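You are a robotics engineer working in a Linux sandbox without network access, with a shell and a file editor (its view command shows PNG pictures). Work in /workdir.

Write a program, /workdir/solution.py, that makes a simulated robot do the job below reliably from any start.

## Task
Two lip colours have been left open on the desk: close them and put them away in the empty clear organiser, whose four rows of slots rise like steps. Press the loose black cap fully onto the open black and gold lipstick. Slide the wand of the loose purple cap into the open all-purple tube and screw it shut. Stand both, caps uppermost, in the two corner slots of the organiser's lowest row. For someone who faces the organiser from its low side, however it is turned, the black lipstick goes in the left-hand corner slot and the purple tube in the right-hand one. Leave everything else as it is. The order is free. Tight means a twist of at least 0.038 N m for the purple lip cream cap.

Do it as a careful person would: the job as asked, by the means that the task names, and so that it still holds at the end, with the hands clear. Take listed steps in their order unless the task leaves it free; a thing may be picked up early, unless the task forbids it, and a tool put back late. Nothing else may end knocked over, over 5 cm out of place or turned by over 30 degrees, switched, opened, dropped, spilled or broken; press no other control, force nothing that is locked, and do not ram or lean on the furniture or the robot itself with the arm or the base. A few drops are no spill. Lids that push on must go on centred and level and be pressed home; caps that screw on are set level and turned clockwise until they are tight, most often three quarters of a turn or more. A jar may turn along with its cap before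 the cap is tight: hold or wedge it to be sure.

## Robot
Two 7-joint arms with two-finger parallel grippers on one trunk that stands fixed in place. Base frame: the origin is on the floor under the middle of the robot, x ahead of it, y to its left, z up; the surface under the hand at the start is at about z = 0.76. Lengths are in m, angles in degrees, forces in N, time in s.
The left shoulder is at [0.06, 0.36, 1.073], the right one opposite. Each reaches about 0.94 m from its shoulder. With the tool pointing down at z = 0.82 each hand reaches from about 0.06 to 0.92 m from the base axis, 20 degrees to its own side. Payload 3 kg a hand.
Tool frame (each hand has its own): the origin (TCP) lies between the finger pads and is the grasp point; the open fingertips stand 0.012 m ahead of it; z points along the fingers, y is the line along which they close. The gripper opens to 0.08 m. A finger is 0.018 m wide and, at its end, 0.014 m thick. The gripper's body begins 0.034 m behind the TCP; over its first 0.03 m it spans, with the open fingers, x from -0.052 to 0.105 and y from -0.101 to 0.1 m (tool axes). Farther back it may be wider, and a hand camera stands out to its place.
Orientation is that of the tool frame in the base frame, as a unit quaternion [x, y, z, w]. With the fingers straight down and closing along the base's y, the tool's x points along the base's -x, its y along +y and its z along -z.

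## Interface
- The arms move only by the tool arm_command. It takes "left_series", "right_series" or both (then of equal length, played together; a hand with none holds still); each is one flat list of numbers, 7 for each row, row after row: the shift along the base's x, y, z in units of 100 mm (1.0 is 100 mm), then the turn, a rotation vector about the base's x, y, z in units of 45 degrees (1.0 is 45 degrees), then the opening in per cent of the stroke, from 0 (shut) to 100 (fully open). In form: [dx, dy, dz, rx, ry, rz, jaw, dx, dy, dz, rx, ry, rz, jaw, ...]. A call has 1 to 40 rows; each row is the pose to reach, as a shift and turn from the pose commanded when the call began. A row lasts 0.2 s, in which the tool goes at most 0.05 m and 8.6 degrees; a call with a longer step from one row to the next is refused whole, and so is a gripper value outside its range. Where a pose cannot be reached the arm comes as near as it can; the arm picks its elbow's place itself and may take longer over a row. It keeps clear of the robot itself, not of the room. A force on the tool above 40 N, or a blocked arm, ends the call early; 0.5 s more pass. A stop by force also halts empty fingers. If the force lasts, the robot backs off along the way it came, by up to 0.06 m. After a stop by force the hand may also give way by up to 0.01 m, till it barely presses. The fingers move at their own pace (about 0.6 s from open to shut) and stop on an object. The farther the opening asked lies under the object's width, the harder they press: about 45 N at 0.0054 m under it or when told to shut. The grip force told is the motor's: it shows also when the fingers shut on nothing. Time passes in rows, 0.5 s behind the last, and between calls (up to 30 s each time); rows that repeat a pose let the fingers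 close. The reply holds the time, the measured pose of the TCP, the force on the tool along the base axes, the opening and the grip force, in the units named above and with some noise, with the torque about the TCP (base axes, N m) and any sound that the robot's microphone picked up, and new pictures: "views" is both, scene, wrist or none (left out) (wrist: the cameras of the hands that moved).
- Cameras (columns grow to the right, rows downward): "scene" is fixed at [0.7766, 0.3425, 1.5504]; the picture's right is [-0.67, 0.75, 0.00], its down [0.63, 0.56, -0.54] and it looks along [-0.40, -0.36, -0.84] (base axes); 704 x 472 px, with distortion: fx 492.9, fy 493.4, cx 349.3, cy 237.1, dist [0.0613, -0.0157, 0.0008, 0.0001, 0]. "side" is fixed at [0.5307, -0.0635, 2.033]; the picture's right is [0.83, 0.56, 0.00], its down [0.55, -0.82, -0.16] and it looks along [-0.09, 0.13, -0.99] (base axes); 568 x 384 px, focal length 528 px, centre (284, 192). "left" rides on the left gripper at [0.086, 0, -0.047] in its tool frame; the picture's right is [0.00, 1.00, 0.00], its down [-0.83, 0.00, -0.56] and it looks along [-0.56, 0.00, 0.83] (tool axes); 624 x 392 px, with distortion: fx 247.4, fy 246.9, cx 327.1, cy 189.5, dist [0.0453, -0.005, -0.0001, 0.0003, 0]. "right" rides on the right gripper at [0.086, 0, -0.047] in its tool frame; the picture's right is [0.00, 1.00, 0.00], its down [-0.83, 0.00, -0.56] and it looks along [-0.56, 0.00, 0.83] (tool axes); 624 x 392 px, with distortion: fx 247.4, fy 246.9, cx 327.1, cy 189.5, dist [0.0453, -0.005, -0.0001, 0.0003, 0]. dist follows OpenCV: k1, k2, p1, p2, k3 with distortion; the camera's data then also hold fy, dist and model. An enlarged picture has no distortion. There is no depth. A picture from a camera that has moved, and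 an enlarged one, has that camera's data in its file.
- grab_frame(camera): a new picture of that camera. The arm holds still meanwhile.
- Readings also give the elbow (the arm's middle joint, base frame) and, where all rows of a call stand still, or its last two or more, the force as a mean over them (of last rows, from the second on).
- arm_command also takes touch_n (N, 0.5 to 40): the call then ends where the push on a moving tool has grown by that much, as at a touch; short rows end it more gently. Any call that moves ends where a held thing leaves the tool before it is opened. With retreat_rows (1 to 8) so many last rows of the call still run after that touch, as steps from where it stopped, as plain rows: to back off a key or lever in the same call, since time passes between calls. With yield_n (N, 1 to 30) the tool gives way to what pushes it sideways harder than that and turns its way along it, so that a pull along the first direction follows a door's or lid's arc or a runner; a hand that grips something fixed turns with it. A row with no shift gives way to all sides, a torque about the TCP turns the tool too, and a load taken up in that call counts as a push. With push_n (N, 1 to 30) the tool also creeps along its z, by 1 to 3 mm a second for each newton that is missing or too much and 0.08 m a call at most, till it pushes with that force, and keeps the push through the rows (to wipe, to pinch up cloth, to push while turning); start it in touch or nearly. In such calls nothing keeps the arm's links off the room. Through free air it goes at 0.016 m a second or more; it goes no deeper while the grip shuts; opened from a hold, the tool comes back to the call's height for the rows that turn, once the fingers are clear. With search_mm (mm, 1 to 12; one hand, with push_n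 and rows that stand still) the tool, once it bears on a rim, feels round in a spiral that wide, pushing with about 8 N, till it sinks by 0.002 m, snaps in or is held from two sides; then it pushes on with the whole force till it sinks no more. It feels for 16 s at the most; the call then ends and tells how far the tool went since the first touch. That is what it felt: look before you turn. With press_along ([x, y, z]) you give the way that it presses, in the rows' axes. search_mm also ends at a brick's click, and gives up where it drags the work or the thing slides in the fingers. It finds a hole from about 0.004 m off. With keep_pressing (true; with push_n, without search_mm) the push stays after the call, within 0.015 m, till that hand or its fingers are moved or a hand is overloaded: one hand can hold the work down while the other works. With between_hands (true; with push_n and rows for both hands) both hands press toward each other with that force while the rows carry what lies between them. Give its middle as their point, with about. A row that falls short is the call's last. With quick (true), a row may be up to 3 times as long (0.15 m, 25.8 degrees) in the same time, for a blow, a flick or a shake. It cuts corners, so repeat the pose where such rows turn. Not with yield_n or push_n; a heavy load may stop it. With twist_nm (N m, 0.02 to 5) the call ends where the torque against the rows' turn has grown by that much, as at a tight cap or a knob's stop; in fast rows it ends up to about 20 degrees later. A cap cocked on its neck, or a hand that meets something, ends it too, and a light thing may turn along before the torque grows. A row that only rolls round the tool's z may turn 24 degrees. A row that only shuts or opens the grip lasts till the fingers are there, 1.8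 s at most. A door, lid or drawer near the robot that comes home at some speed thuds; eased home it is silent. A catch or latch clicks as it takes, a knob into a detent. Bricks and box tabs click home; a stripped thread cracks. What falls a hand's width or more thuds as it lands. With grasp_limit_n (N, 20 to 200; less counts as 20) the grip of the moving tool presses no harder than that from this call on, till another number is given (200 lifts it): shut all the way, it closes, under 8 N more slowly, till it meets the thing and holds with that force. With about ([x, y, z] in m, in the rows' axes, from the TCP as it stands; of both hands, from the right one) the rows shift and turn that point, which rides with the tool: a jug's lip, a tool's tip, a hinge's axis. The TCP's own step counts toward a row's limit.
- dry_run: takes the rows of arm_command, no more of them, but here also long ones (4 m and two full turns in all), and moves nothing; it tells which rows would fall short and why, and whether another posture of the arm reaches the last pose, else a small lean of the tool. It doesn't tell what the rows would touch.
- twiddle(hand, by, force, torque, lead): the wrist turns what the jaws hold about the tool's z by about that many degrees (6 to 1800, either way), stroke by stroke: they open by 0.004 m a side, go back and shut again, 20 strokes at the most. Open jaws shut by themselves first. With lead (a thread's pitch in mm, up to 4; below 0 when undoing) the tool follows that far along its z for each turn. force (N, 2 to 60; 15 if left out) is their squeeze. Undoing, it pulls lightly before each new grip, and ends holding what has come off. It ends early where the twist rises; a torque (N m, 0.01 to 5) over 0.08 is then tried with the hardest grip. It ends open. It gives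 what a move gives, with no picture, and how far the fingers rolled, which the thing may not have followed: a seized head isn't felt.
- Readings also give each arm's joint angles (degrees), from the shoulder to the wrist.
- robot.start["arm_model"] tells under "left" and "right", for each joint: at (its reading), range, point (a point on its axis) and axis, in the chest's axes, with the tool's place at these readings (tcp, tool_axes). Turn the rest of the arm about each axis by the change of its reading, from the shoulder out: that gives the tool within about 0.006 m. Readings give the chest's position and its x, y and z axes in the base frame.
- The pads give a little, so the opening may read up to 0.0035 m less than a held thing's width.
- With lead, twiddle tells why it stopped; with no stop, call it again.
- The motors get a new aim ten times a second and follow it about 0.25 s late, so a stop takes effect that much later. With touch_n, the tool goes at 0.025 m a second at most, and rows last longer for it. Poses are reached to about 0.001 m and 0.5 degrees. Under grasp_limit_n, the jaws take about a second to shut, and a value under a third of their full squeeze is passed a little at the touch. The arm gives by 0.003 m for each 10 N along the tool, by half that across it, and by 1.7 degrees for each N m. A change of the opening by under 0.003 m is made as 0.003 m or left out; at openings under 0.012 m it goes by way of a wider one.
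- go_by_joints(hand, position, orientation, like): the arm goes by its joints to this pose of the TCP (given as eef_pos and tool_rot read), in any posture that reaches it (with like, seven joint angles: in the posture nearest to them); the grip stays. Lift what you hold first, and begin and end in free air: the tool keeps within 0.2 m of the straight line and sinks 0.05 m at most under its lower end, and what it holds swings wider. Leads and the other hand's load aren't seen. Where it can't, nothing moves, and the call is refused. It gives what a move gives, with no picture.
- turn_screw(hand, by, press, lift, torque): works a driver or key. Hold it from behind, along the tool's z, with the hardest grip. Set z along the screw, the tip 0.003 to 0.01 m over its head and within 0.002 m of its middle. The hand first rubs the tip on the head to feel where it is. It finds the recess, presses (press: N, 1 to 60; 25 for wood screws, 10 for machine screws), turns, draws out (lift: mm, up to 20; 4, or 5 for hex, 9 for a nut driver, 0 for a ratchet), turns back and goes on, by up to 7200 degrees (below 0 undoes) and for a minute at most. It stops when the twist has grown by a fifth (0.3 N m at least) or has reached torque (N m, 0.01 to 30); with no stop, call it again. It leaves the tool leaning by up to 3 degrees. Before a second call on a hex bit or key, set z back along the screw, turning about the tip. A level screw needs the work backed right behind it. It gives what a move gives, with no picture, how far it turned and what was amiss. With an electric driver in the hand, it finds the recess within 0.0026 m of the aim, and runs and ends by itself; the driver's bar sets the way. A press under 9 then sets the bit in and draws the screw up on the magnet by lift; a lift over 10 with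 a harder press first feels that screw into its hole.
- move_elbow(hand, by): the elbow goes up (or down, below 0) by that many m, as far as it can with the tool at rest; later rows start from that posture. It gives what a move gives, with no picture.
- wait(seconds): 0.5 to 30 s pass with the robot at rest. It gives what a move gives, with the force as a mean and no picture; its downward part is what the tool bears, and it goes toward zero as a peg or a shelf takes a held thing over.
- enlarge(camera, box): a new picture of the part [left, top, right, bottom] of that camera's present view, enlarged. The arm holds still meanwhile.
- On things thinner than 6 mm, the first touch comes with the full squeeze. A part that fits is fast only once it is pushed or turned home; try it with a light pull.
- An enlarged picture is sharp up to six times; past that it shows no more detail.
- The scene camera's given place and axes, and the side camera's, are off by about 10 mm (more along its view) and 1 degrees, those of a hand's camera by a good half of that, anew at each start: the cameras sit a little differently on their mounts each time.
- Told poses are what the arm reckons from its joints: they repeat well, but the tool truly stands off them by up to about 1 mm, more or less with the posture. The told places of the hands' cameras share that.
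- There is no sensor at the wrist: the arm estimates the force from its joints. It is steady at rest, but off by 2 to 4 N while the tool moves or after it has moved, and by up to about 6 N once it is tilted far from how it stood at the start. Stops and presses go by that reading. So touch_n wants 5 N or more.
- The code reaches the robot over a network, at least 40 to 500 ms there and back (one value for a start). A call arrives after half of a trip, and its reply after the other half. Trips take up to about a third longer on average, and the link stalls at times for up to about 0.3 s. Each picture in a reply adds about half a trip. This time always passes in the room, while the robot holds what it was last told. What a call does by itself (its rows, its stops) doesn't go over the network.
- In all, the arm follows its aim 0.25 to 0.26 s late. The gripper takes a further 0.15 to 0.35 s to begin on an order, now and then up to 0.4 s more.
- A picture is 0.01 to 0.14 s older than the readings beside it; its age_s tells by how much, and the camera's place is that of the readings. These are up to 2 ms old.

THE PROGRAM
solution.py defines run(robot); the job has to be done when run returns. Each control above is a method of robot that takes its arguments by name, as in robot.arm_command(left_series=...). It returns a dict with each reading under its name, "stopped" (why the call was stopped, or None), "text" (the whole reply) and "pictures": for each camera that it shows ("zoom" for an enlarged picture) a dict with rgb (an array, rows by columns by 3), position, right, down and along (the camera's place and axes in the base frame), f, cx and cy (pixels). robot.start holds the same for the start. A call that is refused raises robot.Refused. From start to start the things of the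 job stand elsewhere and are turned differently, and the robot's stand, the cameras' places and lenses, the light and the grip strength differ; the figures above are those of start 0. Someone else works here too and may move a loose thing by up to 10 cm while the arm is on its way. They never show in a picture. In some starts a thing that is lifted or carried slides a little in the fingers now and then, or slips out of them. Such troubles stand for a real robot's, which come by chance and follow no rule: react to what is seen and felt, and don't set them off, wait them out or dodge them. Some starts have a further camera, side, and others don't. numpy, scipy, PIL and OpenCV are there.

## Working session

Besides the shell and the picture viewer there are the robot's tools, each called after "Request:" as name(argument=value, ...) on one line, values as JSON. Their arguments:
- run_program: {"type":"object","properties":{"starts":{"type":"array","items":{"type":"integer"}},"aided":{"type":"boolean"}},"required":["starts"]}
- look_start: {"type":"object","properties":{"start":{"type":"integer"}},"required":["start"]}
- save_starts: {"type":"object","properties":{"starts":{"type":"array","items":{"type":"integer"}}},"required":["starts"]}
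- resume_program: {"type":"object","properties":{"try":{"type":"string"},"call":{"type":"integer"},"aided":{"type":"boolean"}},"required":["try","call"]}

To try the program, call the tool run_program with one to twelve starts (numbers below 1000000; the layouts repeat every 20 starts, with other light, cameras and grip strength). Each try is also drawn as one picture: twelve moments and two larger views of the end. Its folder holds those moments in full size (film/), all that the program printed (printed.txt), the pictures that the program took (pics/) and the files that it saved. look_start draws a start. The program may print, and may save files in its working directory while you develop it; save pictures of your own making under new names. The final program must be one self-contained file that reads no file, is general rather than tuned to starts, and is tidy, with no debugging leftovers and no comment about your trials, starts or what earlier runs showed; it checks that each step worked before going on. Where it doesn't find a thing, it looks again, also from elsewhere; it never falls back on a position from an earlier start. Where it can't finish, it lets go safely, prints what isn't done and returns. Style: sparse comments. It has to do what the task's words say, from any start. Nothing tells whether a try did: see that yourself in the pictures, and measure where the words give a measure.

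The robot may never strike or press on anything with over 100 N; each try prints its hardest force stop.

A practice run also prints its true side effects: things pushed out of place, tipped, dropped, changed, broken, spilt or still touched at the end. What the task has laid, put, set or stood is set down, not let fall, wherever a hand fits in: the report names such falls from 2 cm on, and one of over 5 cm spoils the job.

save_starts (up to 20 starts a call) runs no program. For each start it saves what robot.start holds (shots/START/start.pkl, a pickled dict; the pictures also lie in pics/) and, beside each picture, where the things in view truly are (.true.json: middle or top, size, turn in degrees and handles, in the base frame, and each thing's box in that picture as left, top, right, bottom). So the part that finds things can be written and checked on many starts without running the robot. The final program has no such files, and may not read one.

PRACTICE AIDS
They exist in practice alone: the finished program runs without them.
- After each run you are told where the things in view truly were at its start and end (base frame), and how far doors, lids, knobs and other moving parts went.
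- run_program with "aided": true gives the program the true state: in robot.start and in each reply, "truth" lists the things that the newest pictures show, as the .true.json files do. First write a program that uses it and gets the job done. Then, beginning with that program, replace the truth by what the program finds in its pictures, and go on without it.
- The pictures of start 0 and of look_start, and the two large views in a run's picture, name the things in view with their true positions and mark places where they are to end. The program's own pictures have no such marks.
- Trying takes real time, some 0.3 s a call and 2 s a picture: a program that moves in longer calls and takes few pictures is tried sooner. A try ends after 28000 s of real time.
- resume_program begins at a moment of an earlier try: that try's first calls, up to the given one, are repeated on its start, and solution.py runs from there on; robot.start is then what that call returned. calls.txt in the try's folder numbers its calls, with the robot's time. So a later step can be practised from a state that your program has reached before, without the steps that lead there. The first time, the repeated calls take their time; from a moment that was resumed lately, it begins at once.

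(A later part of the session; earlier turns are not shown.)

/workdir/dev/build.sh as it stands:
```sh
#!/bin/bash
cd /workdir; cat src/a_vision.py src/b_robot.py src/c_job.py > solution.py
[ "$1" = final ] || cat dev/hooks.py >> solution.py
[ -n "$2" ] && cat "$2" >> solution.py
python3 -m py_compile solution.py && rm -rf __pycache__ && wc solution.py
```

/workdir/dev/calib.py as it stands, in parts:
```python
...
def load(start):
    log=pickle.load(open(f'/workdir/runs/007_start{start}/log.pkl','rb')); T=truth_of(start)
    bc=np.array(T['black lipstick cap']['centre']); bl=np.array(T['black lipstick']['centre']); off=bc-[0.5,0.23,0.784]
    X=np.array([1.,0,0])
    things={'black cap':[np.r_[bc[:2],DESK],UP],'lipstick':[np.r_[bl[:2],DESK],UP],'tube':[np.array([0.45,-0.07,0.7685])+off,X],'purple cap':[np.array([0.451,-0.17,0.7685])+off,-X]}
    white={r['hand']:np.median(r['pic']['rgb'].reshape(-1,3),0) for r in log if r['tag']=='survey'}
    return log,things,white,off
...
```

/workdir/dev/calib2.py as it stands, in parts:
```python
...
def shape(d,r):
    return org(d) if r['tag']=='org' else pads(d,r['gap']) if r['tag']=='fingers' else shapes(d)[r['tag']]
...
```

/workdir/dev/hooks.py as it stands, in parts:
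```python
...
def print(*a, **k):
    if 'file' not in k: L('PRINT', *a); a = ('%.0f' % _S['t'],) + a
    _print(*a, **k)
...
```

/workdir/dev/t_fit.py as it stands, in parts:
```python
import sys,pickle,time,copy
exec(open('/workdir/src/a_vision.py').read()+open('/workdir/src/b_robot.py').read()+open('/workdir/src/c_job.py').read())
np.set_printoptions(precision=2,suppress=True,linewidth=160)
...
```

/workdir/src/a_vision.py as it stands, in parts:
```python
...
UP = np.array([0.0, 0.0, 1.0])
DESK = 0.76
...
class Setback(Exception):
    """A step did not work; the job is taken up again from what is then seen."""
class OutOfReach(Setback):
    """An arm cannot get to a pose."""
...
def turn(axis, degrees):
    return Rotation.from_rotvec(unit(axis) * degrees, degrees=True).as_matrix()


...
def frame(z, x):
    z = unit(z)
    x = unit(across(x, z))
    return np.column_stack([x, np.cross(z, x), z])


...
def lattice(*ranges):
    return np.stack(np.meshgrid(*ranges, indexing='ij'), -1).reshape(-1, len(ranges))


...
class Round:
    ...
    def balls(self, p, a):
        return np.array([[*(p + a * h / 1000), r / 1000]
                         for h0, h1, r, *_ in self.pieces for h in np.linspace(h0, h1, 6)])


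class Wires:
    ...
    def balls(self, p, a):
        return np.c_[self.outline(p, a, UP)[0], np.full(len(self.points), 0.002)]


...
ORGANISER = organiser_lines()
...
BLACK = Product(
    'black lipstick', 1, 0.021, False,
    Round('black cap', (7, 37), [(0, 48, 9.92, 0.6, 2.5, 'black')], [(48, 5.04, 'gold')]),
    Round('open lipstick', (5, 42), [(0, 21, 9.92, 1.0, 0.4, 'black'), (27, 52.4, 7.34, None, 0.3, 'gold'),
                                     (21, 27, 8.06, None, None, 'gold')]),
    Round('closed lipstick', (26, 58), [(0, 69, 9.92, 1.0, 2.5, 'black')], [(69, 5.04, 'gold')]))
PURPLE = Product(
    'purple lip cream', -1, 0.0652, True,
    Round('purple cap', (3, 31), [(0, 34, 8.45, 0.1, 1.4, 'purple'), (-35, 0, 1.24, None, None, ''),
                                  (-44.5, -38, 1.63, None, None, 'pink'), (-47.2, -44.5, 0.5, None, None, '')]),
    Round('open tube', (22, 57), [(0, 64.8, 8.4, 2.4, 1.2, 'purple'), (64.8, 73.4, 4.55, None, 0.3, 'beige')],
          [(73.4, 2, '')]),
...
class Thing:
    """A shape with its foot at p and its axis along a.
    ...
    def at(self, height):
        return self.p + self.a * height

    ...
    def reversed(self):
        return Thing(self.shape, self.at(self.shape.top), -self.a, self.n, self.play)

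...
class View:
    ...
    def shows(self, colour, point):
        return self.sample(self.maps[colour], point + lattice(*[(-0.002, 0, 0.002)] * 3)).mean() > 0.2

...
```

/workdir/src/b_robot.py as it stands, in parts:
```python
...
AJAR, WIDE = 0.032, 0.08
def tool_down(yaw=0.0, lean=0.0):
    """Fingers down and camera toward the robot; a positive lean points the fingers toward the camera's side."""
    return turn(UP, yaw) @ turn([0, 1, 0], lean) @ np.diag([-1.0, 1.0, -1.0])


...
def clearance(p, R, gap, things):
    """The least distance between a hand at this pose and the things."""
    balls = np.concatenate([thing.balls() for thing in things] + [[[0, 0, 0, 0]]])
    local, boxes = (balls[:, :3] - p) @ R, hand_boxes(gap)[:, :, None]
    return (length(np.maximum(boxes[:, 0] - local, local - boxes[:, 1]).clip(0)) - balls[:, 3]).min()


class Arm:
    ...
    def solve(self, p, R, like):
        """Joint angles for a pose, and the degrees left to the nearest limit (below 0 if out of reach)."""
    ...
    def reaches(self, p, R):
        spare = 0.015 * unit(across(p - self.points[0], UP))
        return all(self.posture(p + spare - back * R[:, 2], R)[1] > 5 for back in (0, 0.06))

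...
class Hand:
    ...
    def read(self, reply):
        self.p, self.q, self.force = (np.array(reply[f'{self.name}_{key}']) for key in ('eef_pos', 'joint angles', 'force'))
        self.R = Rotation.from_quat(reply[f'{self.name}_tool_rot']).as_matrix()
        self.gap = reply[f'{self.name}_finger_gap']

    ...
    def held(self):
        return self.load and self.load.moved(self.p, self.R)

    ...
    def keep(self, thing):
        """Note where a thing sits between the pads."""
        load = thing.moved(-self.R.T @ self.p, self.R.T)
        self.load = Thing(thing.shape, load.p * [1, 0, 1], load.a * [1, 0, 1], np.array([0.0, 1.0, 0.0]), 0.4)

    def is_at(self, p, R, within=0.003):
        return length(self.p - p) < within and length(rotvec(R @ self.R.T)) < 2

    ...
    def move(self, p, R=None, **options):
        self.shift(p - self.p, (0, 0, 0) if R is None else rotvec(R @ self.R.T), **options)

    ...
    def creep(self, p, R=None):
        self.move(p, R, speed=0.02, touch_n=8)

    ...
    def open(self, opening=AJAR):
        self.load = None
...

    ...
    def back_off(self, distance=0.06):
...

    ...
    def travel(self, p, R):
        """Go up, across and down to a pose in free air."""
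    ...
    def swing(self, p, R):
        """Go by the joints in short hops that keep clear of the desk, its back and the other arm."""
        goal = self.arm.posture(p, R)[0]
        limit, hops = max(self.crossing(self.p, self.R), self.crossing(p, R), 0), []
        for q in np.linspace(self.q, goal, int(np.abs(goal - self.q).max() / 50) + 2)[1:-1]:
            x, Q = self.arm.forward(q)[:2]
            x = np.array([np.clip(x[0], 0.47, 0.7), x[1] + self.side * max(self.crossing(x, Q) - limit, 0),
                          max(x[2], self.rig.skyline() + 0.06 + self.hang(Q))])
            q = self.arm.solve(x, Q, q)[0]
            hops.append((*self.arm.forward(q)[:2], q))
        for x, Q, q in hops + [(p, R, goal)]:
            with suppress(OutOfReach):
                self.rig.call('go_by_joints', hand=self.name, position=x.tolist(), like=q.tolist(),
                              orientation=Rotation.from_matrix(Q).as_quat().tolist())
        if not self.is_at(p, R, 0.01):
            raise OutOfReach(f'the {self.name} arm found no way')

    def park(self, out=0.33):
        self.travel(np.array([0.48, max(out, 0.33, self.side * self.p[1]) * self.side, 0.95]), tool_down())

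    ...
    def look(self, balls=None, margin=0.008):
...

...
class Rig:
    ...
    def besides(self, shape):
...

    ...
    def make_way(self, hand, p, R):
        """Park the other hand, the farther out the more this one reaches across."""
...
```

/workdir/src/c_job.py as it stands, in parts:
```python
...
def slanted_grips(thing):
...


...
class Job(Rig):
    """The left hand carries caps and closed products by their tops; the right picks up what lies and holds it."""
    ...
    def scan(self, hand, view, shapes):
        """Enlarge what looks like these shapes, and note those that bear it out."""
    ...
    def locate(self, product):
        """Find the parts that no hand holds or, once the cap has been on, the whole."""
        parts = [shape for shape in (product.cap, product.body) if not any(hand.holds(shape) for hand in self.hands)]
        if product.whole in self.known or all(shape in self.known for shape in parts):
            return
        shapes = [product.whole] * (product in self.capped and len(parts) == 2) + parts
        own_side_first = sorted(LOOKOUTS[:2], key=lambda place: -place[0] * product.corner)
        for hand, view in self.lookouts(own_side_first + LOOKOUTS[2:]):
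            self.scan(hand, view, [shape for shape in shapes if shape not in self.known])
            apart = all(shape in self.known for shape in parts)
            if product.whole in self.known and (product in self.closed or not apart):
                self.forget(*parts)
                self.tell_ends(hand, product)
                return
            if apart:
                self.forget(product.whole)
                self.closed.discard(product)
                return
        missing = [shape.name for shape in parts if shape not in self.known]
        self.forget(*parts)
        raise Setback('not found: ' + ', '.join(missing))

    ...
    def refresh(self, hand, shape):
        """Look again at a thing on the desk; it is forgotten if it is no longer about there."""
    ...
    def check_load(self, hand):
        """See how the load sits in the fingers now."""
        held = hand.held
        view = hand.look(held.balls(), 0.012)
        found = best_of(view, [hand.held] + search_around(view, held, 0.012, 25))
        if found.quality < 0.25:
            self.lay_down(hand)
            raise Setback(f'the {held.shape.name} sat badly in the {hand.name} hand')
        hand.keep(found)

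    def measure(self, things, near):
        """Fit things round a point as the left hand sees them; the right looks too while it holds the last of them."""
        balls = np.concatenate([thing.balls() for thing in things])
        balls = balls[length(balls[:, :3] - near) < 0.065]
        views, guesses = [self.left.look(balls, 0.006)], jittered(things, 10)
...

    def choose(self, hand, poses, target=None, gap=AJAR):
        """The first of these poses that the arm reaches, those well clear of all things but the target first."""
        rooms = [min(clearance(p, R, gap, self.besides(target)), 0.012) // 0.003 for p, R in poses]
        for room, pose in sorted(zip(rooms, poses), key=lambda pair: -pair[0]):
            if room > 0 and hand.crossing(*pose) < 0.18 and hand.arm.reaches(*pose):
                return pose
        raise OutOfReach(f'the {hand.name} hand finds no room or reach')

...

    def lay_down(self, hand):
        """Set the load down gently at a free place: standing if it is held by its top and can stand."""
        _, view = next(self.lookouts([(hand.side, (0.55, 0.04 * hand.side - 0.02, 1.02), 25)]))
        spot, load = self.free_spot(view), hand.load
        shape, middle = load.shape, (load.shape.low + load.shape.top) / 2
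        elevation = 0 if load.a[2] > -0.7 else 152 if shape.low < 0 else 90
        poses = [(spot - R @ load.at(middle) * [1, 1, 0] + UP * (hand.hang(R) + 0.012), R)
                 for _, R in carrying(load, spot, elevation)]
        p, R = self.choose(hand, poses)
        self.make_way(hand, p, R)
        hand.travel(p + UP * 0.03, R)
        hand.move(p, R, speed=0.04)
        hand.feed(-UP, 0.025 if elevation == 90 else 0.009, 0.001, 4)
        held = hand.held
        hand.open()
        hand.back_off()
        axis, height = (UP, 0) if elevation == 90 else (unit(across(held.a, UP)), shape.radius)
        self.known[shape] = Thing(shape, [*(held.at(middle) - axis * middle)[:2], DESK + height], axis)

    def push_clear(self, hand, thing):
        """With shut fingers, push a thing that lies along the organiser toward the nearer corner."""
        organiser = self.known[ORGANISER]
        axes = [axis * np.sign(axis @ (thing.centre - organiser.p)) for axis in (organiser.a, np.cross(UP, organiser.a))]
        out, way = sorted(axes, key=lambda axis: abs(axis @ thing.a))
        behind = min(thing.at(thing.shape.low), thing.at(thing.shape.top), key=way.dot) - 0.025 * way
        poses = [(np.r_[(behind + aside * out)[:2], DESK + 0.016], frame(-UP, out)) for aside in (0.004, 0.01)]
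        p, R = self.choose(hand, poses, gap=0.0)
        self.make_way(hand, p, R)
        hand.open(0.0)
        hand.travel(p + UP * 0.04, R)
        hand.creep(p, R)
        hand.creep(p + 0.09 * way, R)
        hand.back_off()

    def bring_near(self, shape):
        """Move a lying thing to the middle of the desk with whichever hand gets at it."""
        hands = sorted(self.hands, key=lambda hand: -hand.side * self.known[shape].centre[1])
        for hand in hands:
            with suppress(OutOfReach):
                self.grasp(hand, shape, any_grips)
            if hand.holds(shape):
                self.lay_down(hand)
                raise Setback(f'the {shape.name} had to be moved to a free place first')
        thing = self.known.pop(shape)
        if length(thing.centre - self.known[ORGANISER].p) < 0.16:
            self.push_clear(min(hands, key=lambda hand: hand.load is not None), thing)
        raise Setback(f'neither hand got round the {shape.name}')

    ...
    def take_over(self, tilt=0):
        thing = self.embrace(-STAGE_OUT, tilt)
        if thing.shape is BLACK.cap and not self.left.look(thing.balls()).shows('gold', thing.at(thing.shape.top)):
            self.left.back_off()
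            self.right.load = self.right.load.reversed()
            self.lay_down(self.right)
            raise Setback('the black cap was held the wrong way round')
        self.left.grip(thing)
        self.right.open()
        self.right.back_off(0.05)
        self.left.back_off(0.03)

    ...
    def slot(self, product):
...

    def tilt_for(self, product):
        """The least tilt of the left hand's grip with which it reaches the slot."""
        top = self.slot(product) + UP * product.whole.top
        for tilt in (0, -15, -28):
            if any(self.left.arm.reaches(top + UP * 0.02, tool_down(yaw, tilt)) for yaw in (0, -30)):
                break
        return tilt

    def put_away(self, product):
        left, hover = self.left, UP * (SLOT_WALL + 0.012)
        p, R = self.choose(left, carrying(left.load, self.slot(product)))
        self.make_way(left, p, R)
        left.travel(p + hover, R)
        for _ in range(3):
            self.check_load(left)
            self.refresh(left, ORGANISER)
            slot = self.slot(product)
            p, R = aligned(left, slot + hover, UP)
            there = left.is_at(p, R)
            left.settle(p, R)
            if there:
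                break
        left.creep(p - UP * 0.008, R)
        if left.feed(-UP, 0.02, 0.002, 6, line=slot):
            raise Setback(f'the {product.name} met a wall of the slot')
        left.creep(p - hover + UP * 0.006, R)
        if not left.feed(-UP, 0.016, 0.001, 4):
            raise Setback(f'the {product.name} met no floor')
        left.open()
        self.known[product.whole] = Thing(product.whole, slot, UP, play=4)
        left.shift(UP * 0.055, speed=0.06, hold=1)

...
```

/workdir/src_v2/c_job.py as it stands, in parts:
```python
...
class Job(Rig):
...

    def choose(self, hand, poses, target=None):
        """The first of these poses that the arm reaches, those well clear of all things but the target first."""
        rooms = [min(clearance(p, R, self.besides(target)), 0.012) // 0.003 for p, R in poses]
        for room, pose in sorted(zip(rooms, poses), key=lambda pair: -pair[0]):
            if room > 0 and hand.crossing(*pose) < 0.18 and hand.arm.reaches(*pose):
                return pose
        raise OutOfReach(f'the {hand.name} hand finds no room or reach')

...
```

```bash
cd /workdir; awk '$1>=45 && $1<=150' runs/027_start13/dev.log | grep -v "   \. " | cut -c1-200 | head -80;  awk '$1>=570 && $1<=600' runs/027_start13/dev.log | cut -c1-220
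```

```text
  47.0 c43   truth black lipstick cap ([0.453, 0.215, 0.77], -170.0, 90)
  47.0 c43 look 10 l lookouts
  47.0 c44 look 11 l scan
  47.0 c44   best black cap p[447.7 237.2 769.5] a[0.172, -0.985, -0.003] q1.00/1.00 others 0.18 0.05 1.00 0.98
  47.0 c44 PRINT INJECT reversed
  47.0 c44 >> present black cap
  47.0 c44 >> grasp right black cap 
  47.0 c44 >> grasp left black cap 
  53.7 c48 look 12 l refresh
  53.7 c48   best black cap p[456.7 191.2 769.5] a[-0.173, 0.985, 0.001] q0.75/0.75 others 0.56 0.56
  55.3 c50 look 13 l refresh
  55.3 c50   best black cap p[456.7 191.2 770. ] a[-0.174, 0.985, 0.002] q0.70/0.80 others 0.56 0.56
  59.8 c53   keep left black cap p[-24.1  -0.    5.7] a[1.0, -0.0, 0.007] q1.00/0.00
  59.8 c53 >> lay_down left
  65.2 c57 PRINT black lipstick: the black cap slipped out of the left hand
  65.2 c57 >> recover
  68.1 c59 >> locate_organiser
  68.1 c59 >> locate black lipstick
  72.4 c63   truth front row first slot ([0.603, 0.092, 0.763], -90.0, None)
  72.4 c63   truth front row sixth slot ([0.603, -0.033, 0.763], -90.0, None)
  72.4 c63 look 14 l lookouts
  72.4 c64 look 15 l scan
  72.4 c64   best black cap p[534.9 -35.7 769.9] a[0.21, 0.978, 0.002] q0.90/1.00 others 0.03 0.01 0.90 0.83
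  72.4 c64   best black cap p[534.6 -34.8 771.4] a[0.209, 0.978, 0.006] q0.90/1.00 others 0.90 0.84 0.84 0.43 0.36 0.34 0.90
  72.4 c64 >> present black cap
  72.4 c64 >> grasp right black cap 
  82.8 c70   truth black lipstick cap ([0.54, -0.01, 0.77], -12.0, 90)
  82.8 c70 look 16 r refresh
  82.8 c70   best black cap p[535.7 -34.3 769.2] a[0.211, 0.978, 0.001] q1.00/1.00 others 1.00 1.00
  84.6 c72 look 17 r refresh
  84.6 c72   best black cap p[535.3 -34.2 769.2] a[0.211, 0.978, 0.001] q1.00/1.00 others 1.00 1.00
  89.1 c75   keep right black cap p[-10.5   0.    4. ] a[0.867, -0.0, 0.498] q1.00/0.00
  92.1 c78 PRINT black lipstick: the black cap slipped out of the right hand
  92.1 c78 >> recover
  95.3 c80 >> locate_organiser
  95.3 c80 >> locate black lipstick
 102.3 c85 look 18 l lookouts
 102.3 c86 look 19 l scan
 102.3 c86   best black cap p[542.3  -0.4 760.2] a[0.003, -0.005, 1.0] q0.72/0.76 others 0.55 0.19 0.22
 102.3 c86   best black cap p[537.5  21.8 799.1] a[0.196, -0.883, -0.426] q0.92/0.77 others 0.55 0.47 0.44 0.41 0.71 0.55
 102.3 c86 >> present black cap
 102.3 c86 >> grasp right black cap 
 110.8 c91   truth black lipstick cap ([0.543, 0.002, 0.784], -59.0, 180)
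 110.8 c91 look 20 r refresh
 110.8 c91   best black cap p[536.6  24.9 797.4] a[0.144, -0.514, -0.845] q0.46/0.42 others 0.01 0.18 0.20
 110.8 c91 PRINT black lipstick: the black cap is not where it was
 110.8 c91 >> recover
 112.6 c92 >> locate_organiser
 112.6 c92 >> locate black lipstick
 121.2 c97 look 21 l lookouts
 121.2 c98 look 22 l scan
 121.2 c98   best black cap p[542.3   0.1 760.3] a[-0.0, -0.002, 1.0] q0.75/0.79 others 0.59 0.07 0.20 0.28
 121.2 c98   best black cap p[537.3  22.1 799.3] a[0.195, -0.881, -0.43] q0.93/0.76 others 0.59 0.45 0.59 0.21 0.70 0.41 0.35
 121.2 c98 >> grasp left black cap 
 130.3 c104 look 23 l refresh
 130.3 c104   best black cap p[542.6   0.9 760.9] a[0.007, 0.001, 1.0] q0.75/0.79 others 0.59 0.59
 131.9 c106 look 24 l refresh
 131.9 c106   best black cap p[542.8   0.9 761.2] a[0.01, 0.004, 1.0] q0.75/0.79 others 0.60 0.60
 136.6 c109   keep left black cap p[-0.1  0.  36.5] a[0.004, 0.0, -1.0] q1.00/0.00
 136.6 c109 >> join black lipstick
 140.3 c113   truth black lipstick cap ([0.411, 0.044, 0.86], -59.0, 179)
 140.3 c113 look 25 l refresh
 140.3 c113   best open lipstick p[411.2  45.5 760.7] a[0.003, 0.001, 1.0] q0.76/0.94 others 0.71 0.71 0.00
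 140.3 c114 look 26 l check_load
 140.3 c114   best black cap p[411.2  43.3 837.6] a[-0.044, 0.006, 0.999] q0.70/0.68 others 0.48 0.46
 140.3 c114   keep left black cap p[ 0.1 -0.  35.9] a[0.048, 0.0, -0.999] q1.00/0.00
 140.3 c114 >> enter   
 140.3 c114 >> line_up   
 141.8 c116   truth black lipstick cap ([0.412, 0.046, 0.859], -59.0, 178)
 141.8 c116 look 27 l measure
 141.8 c116   best black cap p[410.9  45.5 837.1] a[0.002, -0.0, 1.0] q0.68/0.68 open lipstick p[411.7  45.3 760. ] a[0.0, 0.002, 1.0] q0.82/0.86 others 1.14 1.15 1.13 1.15 1.13 1.13 1.13 1.13 1.17 1.
 146.6 c121 << feed True
 146.6 c121 >> line_up   
 149.0 c124   truth black lipstick cap ([0.412, 0.046, 0.858], -59.0, 178)
 149.0 c124 look 28 l measure
 149.0 c124   best black cap p[411.7  44.7 836.2] a[0.009, 0.007, 1.0] q0.70/0.68 open lipstick p[411.9  45.2 759.6] a[-0.001, 0.003, 1.0] q0.80/0.94 others 1.22 1.23 1.18 1.23 1.24 1.21 1.24 1.18 1.1
 570.6 c535    . 5 r [386.9 -69.4 841.4] g 0.0319 Fl [-1.2, -1.4, 1.2] Fr [0.7, -0.9, -1.4] j7 99.0 move<travel<grasp<_fgrasp
 570.6 c536   truth purple lip cream cap ([0.48, 0.33, 0.911], 142.0, 1)
 570.6 c536 look 80 r refresh
 570.6 c536   best open tube p[399.6 -70.2 768. ] a[1.0, 0.001, -0.001] q0.81/0.85 others 0.68 0.68
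 572.1 c537    . 4 r [407.6 -70.3 800.4] g 0.0319 Fl [-1.8, -1.0, 1.6] Fr [-0.2, -1.4, -0.7] j7 100.5 move<grasp<_fgrasp<present
 572.1 c538 look 81 r refresh
 572.1 c538   best open tube p[399.7 -70.1 768.2] a[1.0, -0.0, -0.004] q0.81/0.80 others 0.65 0.65
 573.3 c539    . 2 r [408.3 -69.8 797.6] g 0.0319 Fl [-1.7, -1.0, 1.5] Fr [-0.1, -1.8, -0.6] j7 100.6 move<settle<grasp<_fgrasp
 574.2 c540    . 2 r [410.  -70.3 797.9] g 0.0319 Fl [-2.1, -0.8, 1.2] Fr [0.2, -1.5, -0.8] j7 100.3 move<settle<grasp<_fgrasp
 576.2 c541    . 7 r [422.1 -70.1 775.7] g 0.0319 Fl [-2.2, -0.7, 0.9] Fr [1.5, -2.4, -0.8] j7 101.0 move<creep<grasp<_fgrasp
 577.6 c542    . 2 r [421.7 -69.6 776.1] g 0.0157 Fl [-2.4, -0.6, 1.0] Fr [1.4, -2.4, -0.5] j7 101.0 grip<grasp<_fgrasp<present
 577.6 c542   keep right open tube p[-23.1   0.   -4. ] a[0.869, 0.0, 0.495] q1.00/0.00
 578.4 c543    . 1 l [480.5 354.1 949.9] g 0.0078 Fl [-3.7, -1.8, 0.5] Fr [1.3, -2.4, -0.7] j7 0.8 move<travel<park<make_way<present heard: thud
 578.4 c543 PRINT purple lip cream: the purple cap slipped out of the left hand
 578.4 c543 >> recover
 579.9 c544    . 2 l [480.4 354.2 949.9] g 0.0319 Fl [-3.6, -1.7, 0.6] Fr [1.3, -2.4, -0.5] j7 0.8 open<recover
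 579.9 c544 >> locate_organiser
 579.9 c544 >> locate purple lip cream
 581.2 c545    . 3 r [421.3 -70.5 877.5] g 0.0157 Fl [-3.6, -1.2, 0.8] Fr [0.4, -1.5, -1.0] j7 95.2 move<travel<park<make_way<lookouts
 582.2 c546    . 2 r [421.8 -70.7 917.3] g 0.0157 Fl [-3.5, -0.9, 0.9] Fr [0.0, -0.8, -1.1] j7 90.2 move<travel<park<make_way<lookouts
 582.2 c547 REFUSED go_by_joints it found no way there; nothing moved
 582.2 c548 REFUSED go_by_joints it found no way there; nothing moved
 582.2 c549 REFUSED go_by_joints it found no way there; nothing moved
 582.2 c549 PRINT purple lip cream: the right arm found no way
 582.2 c549 >> recover
 582.2 c549 >> locate_organiser
 582.2 c549 >> locate purple lip cream
 583.5 c550    . 2 r [421.7 -70.5 956.9] g 0.0157 Fl [-3.2, -0.7, 0.8] Fr [0.8, -0.5, -0.4] j7 81.5 move<travel<park<make_way<lookouts
 583.5 c551 REFUSED go_by_joints it found no way there; nothing moved
 583.5 c552 REFUSED go_by_joints it found no way there; nothing moved
 583.5 c553 REFUSED go_by_joints it found no way there; nothing moved
 583.5 c553 PRINT purple lip cream: the right arm found no way
 583.5 c553 >> recover
 583.5 c553 >> locate_organiser
 583.5 c553 >> locate purple lip cream
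 584.8 c554    . 2 r [421.7 -69.5 996.6] g 0.0157 Fl [-3.3, -0.8, 1.2] Fr [0.6, -0.1, -0.6] j7 65.2 move<travel<park<make_way<lookouts
 587.0 c555    . go_by_joints r [ 556.3 -133.4 1073.2] g 0.0157 Fl [-3.0, -0.6, 0.7] Fr [0.2, -1.4, -1.4] j7 55.5 swing<travel<park<make_way<lookouts<locate
 587.0 c556 REFUSED go_by_joints it found no way there; nothing moved
 587.0 c557 REFUSED go_by_joints it found no way there; nothing moved
 587.0 c558 REFUSED go_by_joints it found no way there; nothing moved
 587.0 c558 PRINT purple lip cream: the right arm found no way
 587.0 c558 >> recover
 587.0 c558 >> locate_organiser
 587.0 c558 >> locate purple lip cream
 591.8 c559    . 18 r [ 480.1 -330.9  950.5] g 0.0157 Fl [-3.4, -0.8, 0.7] Fr [0.4, -0.5, -1.1] j7 -4.6 move<travel<park<make_way<lookouts
 592.7 c560    . 2 r [ 479.8 -329.7  949.1] g 0.0157 Fl [-3.4, -0.9, 0.7] Fr [0.7, -0.2, -1.4] j7 -4.4 move<travel<park<make_way<lookouts
 594.3 c561    . 2 l [480.4 354.3 949.9] g 0.08 Fl [-3.3, -0.7, 0.7] Fr [0.7, -0.2, -1.2] j7 0.8 open<lookouts<locate
 596.0 c562    . 6 l [ 519.4  199.9 1020.6] g 0.08 Fl [-3.1, -0.7, 2.2] Fr [0.2, 0.2, -0.5] j7 14.6 move<travel<lookouts<locate
 597.0 c563    . 2 l [ 519.8  200.4 1019.5] g 0.08 Fl [-2.8, 0.5, 1.4] Fr [0.4, 0.3, -0.4] j7 14.4 move<travel<lookouts<locate
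 597.0 c564   truth purple lip cream ([0.47, -0.329, 0.936], 108.0, 119)
 597.0 c564   truth purple lip cream cap ([0.479, 0.327, 0.769], 175.0, 90)
 597.0 c564 look 82 l lookouts
 597.0 c565 look 83 l scan
 597.0 c565   best purple cap p[477.4 319.6 768.1] a[-0.094, -0.996, 0.008] q1.00/0.76 others 0.76 0.26 0.04
 597.0 c565 >> present purple cap
 597.0 c565 >> grasp right purple cap 
 597.0 c565 >> grasp left purple cap 
 599.3 c566    . 2 l [ 520.   200.3 1019.6] g 0.0325 Fl [-2.7, 0.4, 1.3] Fr [0.3, 0.1, -0.4] j7 14.4 open<grasp<_fgrasp<bring_near
```

```bash
cd /workdir; grep "truth front row" runs/027_start4/dev.log | cut -c1-150; awk '$1>=400 && $1<=475' runs/027_start4/dev.log | cut -c1-200 | head -60
```

```text
   3.3 c3   truth front row first slot ([0.703, 0.093, 0.763], -90.0, None)
   3.3 c3   truth front row sixth slot ([0.703, -0.032, 0.763], -90.0, None)
 340.8 c222   truth front row first slot ([0.703, 0.092, 0.763], -90.0, None)
 340.8 c222   truth front row sixth slot ([0.703, -0.033, 0.763], -90.0, None)
 457.8 c284   truth front row first slot ([0.708, 0.124, 0.763], -98.0, None)
 457.8 c284   truth front row sixth slot ([0.691, 0.001, 0.763], -98.0, None)
 491.7 c304   truth front row first slot ([0.711, 0.124, 0.763], -99.0, None)
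 491.7 c304   truth front row sixth slot ([0.691, 0.0, 0.763], -99.0, None)
 400.6 c254    . 1 r [630.   59.2 776.6] g 0.0 Fl [-1.2, -0.4, 1.7] Fr [0.6, -0.2, -0.1] j7 43.0 _shift_to_wall<_fpresent
 402.8 c255    . 6 r [629.6  58.3 835.9] g 0.0 Fl [-1.0, -0.1, 1.7] Fr [0.6, -2.7, -1.5] j7 42.4 back_off<_shift_to_wall<_fpresent
 402.8 c255 PRINT INJECT to wall purple cap 0.071
 402.8 c255 PRINT purple lip cream: injected
 402.8 c255 >> recover
 404.5 c256    . 2 r [629.6  58.4 836.2] g 0.032 Fl [-1.1, -0.2, 1.8] Fr [0.4, -2.7, -1.3] j7 42.3 open<recover
 406.7 c257    . 6 r [628.9  58.7 895.7] g 0.032 Fl [-0.7, -0.1, 1.8] Fr [0.1, -0.9, -1.5] j7 41.7 back_off<recover
 406.7 c257 >> locate_organiser
 406.7 c257 >> locate purple lip cream
 408.8 c258    . 2 r [629.   58.6 895.8] g 0.0799 Fl [-0.7, -0.2, 1.8] Fr [0.0, -0.9, -1.3] j7 41.7 open<lookouts<locate
 411.4 c259    . 8 r [ 520.4 -199.6 1020.7] g 0.0799 Fl [0.8, 1.1, 1.1] Fr [-0.1, 0.3, 2.1] j7 15.3 move<travel<lookouts<locate
 412.8 c260    . 2 r [ 519.3 -200.6 1019.5] g 0.0799 Fl [0.8, 0.6, 0.5] Fr [0.7, -0.9, 1.6] j7 15.3 move<travel<lookouts<locate
 412.8 c261   truth black lipstick ([0.703, 0.093, 0.776], 130.0, 0)
 412.8 c261 look 42 r lookouts
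 412.8 c262 look 43 r scan
 412.8 c262   best purple cap p[540.9 -71.3 768.4] a[-1.0, -0.009, 0.003] q0.36/0.52 others 0.18 0.08 0.19
 412.8 c263 look 44 r scan
 412.8 c263   best purple cap p[558.5 -71.5 768.5] a[-1.0, 0.002, 0.001] q0.29/0.71 others 0.20 0.07 0.17
 412.8 c264 look 45 r scan
 412.8 c264   best purple cap p[534.3 -71.3 768.4] a[-1.0, -0.008, 0.0] q0.35/0.60 others 0.18 0.10 0.21
 418.1 c265    . 2 l [480.1 418.7 949.8] g 0.0799 Fl [-0.8, 0.4, 0.7] Fr [0.7, -1.0, 1.9] j7 1.8 open<lookouts<locate
 420.3 c266    . 6 l [ 519.6  199.8 1020.5] g 0.0799 Fl [-1.6, 0.6, -0.2] Fr [1.5, 1.0, 1.5] j7 8.0 move<travel<lookouts<locate
 421.7 c267    . 2 l [ 520.7  199.5 1020.3] g 0.0799 Fl [-0.7, -0.9, 0.1] Fr [1.0, 1.3, 1.7] j7 7.9 move<travel<lookouts<locate
 421.7 c268   truth black lipstick cap ([0.703, 0.093, 0.808], 145.0, 0)
 421.7 c268   truth purple lip cream cap ([0.665, 0.08, 0.769], 0.0, 90)
 421.7 c268 look 46 l lookouts
 421.7 c269 look 47 l scan
 421.7 c269   best purple cap p[665.7  72.5 768.3] a[-0.001, -1.0, 0.002] q0.95/0.81 others 0.76 0.42 0.00
 421.7 c269   best purple cap p[664.8  73.1 770. ] a[0.016, -0.999, -0.031] q0.95/0.81 others 0.73 0.77 0.60 0.43 0.27 0.46 0.29 0.32
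 421.7 c269 >> present purple cap
 421.7 c269 >> grasp right purple cap 
 421.7 c269 >> grasp left purple cap 
 421.7 c269 >> grasp right purple cap 
 421.7 c269 >> push_clear left 
 426.1 c270    . 6 r [ 480.1 -346.5  950. ] g 0.0799 Fl [1.4, -0.4, 0.0] Fr [-0.2, -0.4, 0.1] j7 0.8 move<travel<park<make_way<push_clear
 427.6 c271    . 2 r [ 480.2 -346.5  950.1] g 0.0799 Fl [1.4, -0.1, 0.4] Fr [0.5, -1.1, -0.2] j7 1.2 move<travel<park<make_way<push_clear
 430.1 c272    . 2 l [ 520.2  200.  1019.9] g 0.0 Fl [-0.2, -0.8, 1.6] Fr [0.5, -1.1, 0.0] j7 7.7 open<push_clear<bring_near<present
 432.5 c273    . 7 l [655.8  13.6 862.1] g 0.0 Fl [-0.4, 1.6, 0.8] Fr [1.6, -1.8, -0.9] j7 19.4 move<travel<push_clear<bring_near
 434.1 c274    . 3 l [655.6  13.8 815.7] g 0.0 Fl [0.5, 1.2, 0.9] Fr [0.9, -2.2, 0.0] j7 17.8 move<travel<push_clear<bring_near
 437.0 c275    . 10 l [655.7  13.  776. ] g 0.0 Fl [-1.3, 1.5, 1.0] Fr [1.1, -2.0, -0.1] j7 17.4 move<creep<push_clear<bring_near
 442.6 c276    . 23 l [655.9 103.4 776.3] g 0.0 Fl [-0.8, 0.6, 1.5] Fr [1.2, -1.8, -0.2] j7 8.5 move<creep<push_clear<bring_near
 444.8 c277    . 6 l [655.4 104.1 836. ] g 0.0 Fl [-1.6, 0.6, 0.6] Fr [1.2, -2.3, 1.1] j7 9.6 back_off<push_clear<bring_near<present
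 444.8 c277 PRINT purple lip cream: neither hand got round the purple cap
 444.8 c277 >> recover
 446.6 c278    . 2 l [655.7 104.1 836. ] g 0.032 Fl [-1.7, 0.5, 0.6] Fr [1.2, -2.4, 1.3] j7 9.6 open<recover
 448.8 c279    . 6 l [655.6 104.2 895.9] g 0.032 Fl [-0.6, -0.1, 0.4] Fr [1.3, -2.5, 1.4] j7 11.8 back_off<recover
 448.8 c279 >> locate_organiser
 448.8 c279 >> locate purple lip cream
 452.2 c280    . 8 l [480.5 329.5 950.3] g 0.032 Fl [-1.0, 1.1, 0.4] Fr [-1.0, -1.0, -0.7] j7 13.7 move<travel<park<make_way<lookouts
 454.3 c281    . 2 l [479.5 330.3 950.2] g 0.032 Fl [-0.8, 1.0, 0.8] Fr [-1.0, -0.8, -0.6] j7 13.6 move<travel<park<make_way<lookouts
 456.5 c282    . 6 r [ 520.  -200.4 1020.6] g 0.0799 Fl [-1.2, -0.5, 1.3] Fr [0.9, -1.5, 1.9] j7 15.3 move<travel<lookouts<locate
 457.8 c283    . 2 r [ 519.5 -200.3 1020.2] g 0.0799 Fl [-0.9, -0.1, 1.6] Fr [-0.1, -1.2, 1.5] j7 15.3 move<travel<lookouts<locate
 457.8 c284   truth black lipstick ([0.708, 0.124, 0.776], 115.0, 0)
 457.8 c284   truth front row first slot ([0.708, 0.124, 0.763], -98.0, None)
 457.8 c284   truth front row sixth slot ([0.691, 0.001, 0.763], -98.0, None)
 457.8 c284   truth purple lip cream cap ([0.665, 0.159, 0.768], 0.0, 90)
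 457.8 c284   truth black lipstick cap ([0.708, 0.124, 0.808], 130.0, 0)
 457.8 c284 look 48 r lookouts
 457.8 c285 look 49 r scan
 457.8 c285   best purple cap p[664.7 149.6 768.4] a[-0.008, -1.0, -0.0] q0.54/0.93 others 0.48 0.50
```

```bash
cd /workdir; cat > dev/t_f.py <<'E'
exec(open('/workdir/dev/t_fit.py').read().split("if __name__")[0])
st=pickle.load(open('/workdir/shots/13/start.pkl','rb'))
class R_: start=st
job=Job(R_()); arm=job.right.arm; print(arm.limits)
t=Thing(PURPLE.body,[0.3997,-0.07,0.768],[1,0,0]); p,R=slanted_grips(t)[0]
for roll in (-160,-45,70): 
  for z in (0,0.1,0.14,0.18): print(roll,z,*arm.solve(p+UP*z,R,[10,20,10,120,0,80,roll]))
E
python3 dev/t_f.py; ls runs/027_start13; sed -n 540,560p runs/027_start13/calls.txt | cut -c1-330; grep -h "best closed" -B0 runs/02[2-6]*/dev.log | awk '{print}' | grep "p\[[67][0-9][0-9].* 76[0-9]" | sed 's/.*best \(closed [a-z]*\).* q\([0-9.]*\)\/\([0-9.]*\).*/\1 \2 \3/' | awk '{printf "%s %.2f\n",$2,$3*$4}' | sort -k1,1 -k2,2n | awk '{a[$1]=a[$1]" "$2} END{for(k in a) print k,a[k]}'
```

```text
[[-164.  164.]
 [ -99.   99.]
 [-164.  164.]
 [   6.  174.]
 [-164.  164.]
 [ -33.  179.]
 [-209.  119.]]
-160 0 [101.23  47.92 -60.44 147.22 -46.75 -20.95 -74.73] 12.048265156810253
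-160 0.1 [ 23.22   5.69  12.71 147.53 -84.92  18.24 -63.85] 26.472160357783054
-160 0.14 [  7.6   -1.86  28.96 150.66 -70.    17.59 -77.81] 23.33646917405173
-160 0.18 [  3.75 -10.53  34.61 153.67 -48.67  16.69 -96.03] 20.33377913892116
-45 0 [  29.01   23.54    7.55  138.85 -110.43   21.17  -37.45] 35.14807817282298
-45 0.1 [ 19.21   5.8   16.74 147.51 -85.17  18.61 -63.79] 26.487794763794
-45 0.14 [ 16.92  -1.71  19.65 150.61 -70.35  17.87 -77.6 ] 23.387379603693773
-45 0.18 [ 19.5   -8.95  18.55 152.92 -54.09  18.98 -92.3 ] 21.08054651607145
70 0 [-16.35  69.18  73.09 152.4   52.91 -33.   119.  ] -1.0
70 0.1 [ 86.83  23.52 -30.86 130.5  133.02 -19.02 103.21] 13.976672976475143
70 0.14 [-37.88 -67.86  95.81 149.09  86.69  38.3  119.  ] -1.0
70 0.18 [-35.43 -78.45  87.9  149.4   85.19  51.23 119.  ] -1.0
calls.txt
dev.log
film
film.png
pics
printed.txt
solution.py
v
540 574.2 s arm_command
541 576.2 s arm_command
542 577.6 s arm_command
543 578.4 s arm_command
544 579.9 s arm_command
545 581.2 s arm_command
546 582.2 s arm_command
547 583.5 s arm_command
548 584.8 s arm_command
549 587.0 s go_by_joints
550 591.8 s arm_command
551 592.7 s arm_command
552 594.3 s arm_command
553 596.0 s arm_command
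554 597.0 s arm_command
555 597.1 s enlarge
556 597.4 s enlarge
557 599.3 s arm_command
558 602.3 s arm_command
559 603.3 s arm_command
560 603.4 s enlarge
tube  0.52 0.52 0.60 0.60 0.62 0.64 0.64 0.65 0.65 0.65 0.65 0.65 0.66 0.66 0.66 0.66 0.67 0.67 0.67 0.67 0.68 0.68 0.68 0.68 0.68 0.69 0.69 0.69 0.69 0.69 0.71 0.71 0.71 0.71 0.71 0.72 0.72 0.72 0.72 0.74 0.74 0.75 0.76 0.76 0.77 0.77 0.78 0.78 0.78 0.78 0.78 0.79 0.79 0.79 0.80 0.80 0.81 0.81 0.82 0.82 0.85 0.85
lipstick  0.49 0.52 0.66 0.68 0.68 0.68 0.69 0.69 0.70 0.71 0.72 0.72 0.75 0.76 0.77 0.78 0.79 0.79 0.80 0.80 0.81 0.81 0.81 0.83 0.84 0.84 0.85 0.85 0.85 0.85 0.87 0.87 0.88 0.88 0.88 0.88 0.88 0.89 0.89 0.89 0.90 0.91 0.93 0.94 0.96 0.96 0.97 0.98 0.98 0.99
```

```bash
cd /workdir; python3 - <<'E'
p='src/b_robot.py'; s=open(p).read()
s=s.replace('''        if not self.is_at(p, R, 0.01):
            raise OutOfReach(f'the {self.name} arm found no way')
''','''        if not self.is_at(p, R, 0.01):
            self.move(p, R)
        if not self.is_at(p, R, 0.01):
            raise OutOfReach(f'the {self.name} arm found no way')
''')
open(p,'w').write(s)

p='src/c_job.py'; s=open(p).read()
a=s.index('    def push_clear'); b=s.index('    def bring_near')
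s=s[:a]+'''    def push_clear(self, hand, thing):
        """With shut fingers, push a thing that lies by the organiser along its wall, if possible to the nearer end."""
        organiser, sweep = self.known[ORGANISER], np.linspace(0, 0.09, 10)
        axes = [axis * np.sign(axis @ (thing.centre - organiser.p)) for axis in (organiser.a, np.cross(UP, organiser.a))]
        out, along = sorted(axes, key=lambda axis: abs(axis @ thing.a))
        for sign, aside, lean in lattice((1, -1), (0.003, 0.01), (8, 18)):
            way, R = sign * along, frame(-UP, out) @ turn([0, 1, 0], -lean)
            p = min(thing.at(thing.shape.low), thing.at(thing.shape.top), key=way.dot) - 0.025 * way + aside * out
            p[2] = DESK + 0.017
            if hand.arm.reaches(p, R) and min(clearance(p + s * way, R, 0, self.besides(None)) for s in sweep) > 0.002:
                self.make_way(hand, p, R)
                hand.open(0.0)
                hand.travel(p + UP * 0.04, R)
                hand.creep(p, R)
                hand.creep(p + sweep[-1] * way, R)
                hand.back_off()
                return

'''+s[b:]
s=s.replace('''    def choose(self, hand, poses, target=None, gap=AJAR):''','''    def choose(self, hand, poses, target=None):''').replace("clearance(p, R, gap, self.besides(target))","clearance(p, R, AJAR, self.besides(target))")
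s=s.replace('''        if thing.shape is BLACK.cap and not self.left.look(thing.balls()).shows('gold', thing.at(thing.shape.top)):
            self.left.back_off()
            self.right.load = self.right.load.reversed()
            self.lay_down(self.right)
            raise Setback('the black cap was held the wrong way round')
''','')
s=s.replace('''            raise Setback(f'the {held.shape.name} sat badly in the {hand.name} hand')
        hand.keep(found)
''','''            raise Setback(f'the {held.shape.name} sat badly in the {hand.name} hand')
        hand.keep(found)
        if hand is self.left and found.shape is BLACK.cap and not view.shows('gold', found.at(found.shape.top)):
            self.lay_down(hand, flat=True)
            self.known[found.shape] = self.known[found.shape].reversed()
            raise Setback('the black cap was upside down')
''')
s=s.replace('''    def lay_down(self, hand):
        """Set the load down gently at a free place: standing if it is held by its top and can stand."""''','''    def lay_down(self, hand, flat=False):
        """Set the load down gently at a free place: standing if it is held by its top and may stand."""''')
s=s.replace("152 if shape.low < 0 else 90","152 if flat or shape.low < 0 else 90")
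s=s.replace('''            self.scan(hand, view, [shape for shape in shapes if shape not in self.known])
''','''            if product in self.closed:
                self.known[product.whole] = self.in_slot(product)
                with suppress(Setback):
                    self.refresh(hand, product.whole)
            self.scan(hand, view, [shape for shape in shapes if shape not in self.known])
''')
s=s.replace('''    def tilt_for(self''','''    def in_slot(self, product):
        return Thing(product.whole, self.slot(product), UP, play=4)

    def tilt_for(self''')
s=s.replace("Thing(product.whole, slot, UP, play=4)","self.in_slot(product)")
open(p,'w').write(s)
E
python3 - <<'E'
exec(open('/workdir/dev/t_fit.py').read().split("if __name__")[0])
out=np.array([-1.,0,0]); print(frame(-UP,out)@turn([0,1,0],-18), tool_down(0,18), tool_down(0,-18))
E
```

```text
[[-0.95  0.    0.31]
 [ 0.    1.    0.  ]
 [-0.31  0.   -0.95]] [[-0.95  0.   -0.31]
 [ 0.    1.    0.  ]
 [ 0.31  0.   -0.95]] [[-0.95  0.    0.31]
 [ 0.    1.    0.  ]
 [-0.31  0.   -0.95]]
```

```bash
cd /workdir; dev/build.sh dev dev/faults4.py
```

```text
 1476  8716 71749 solution.py
```

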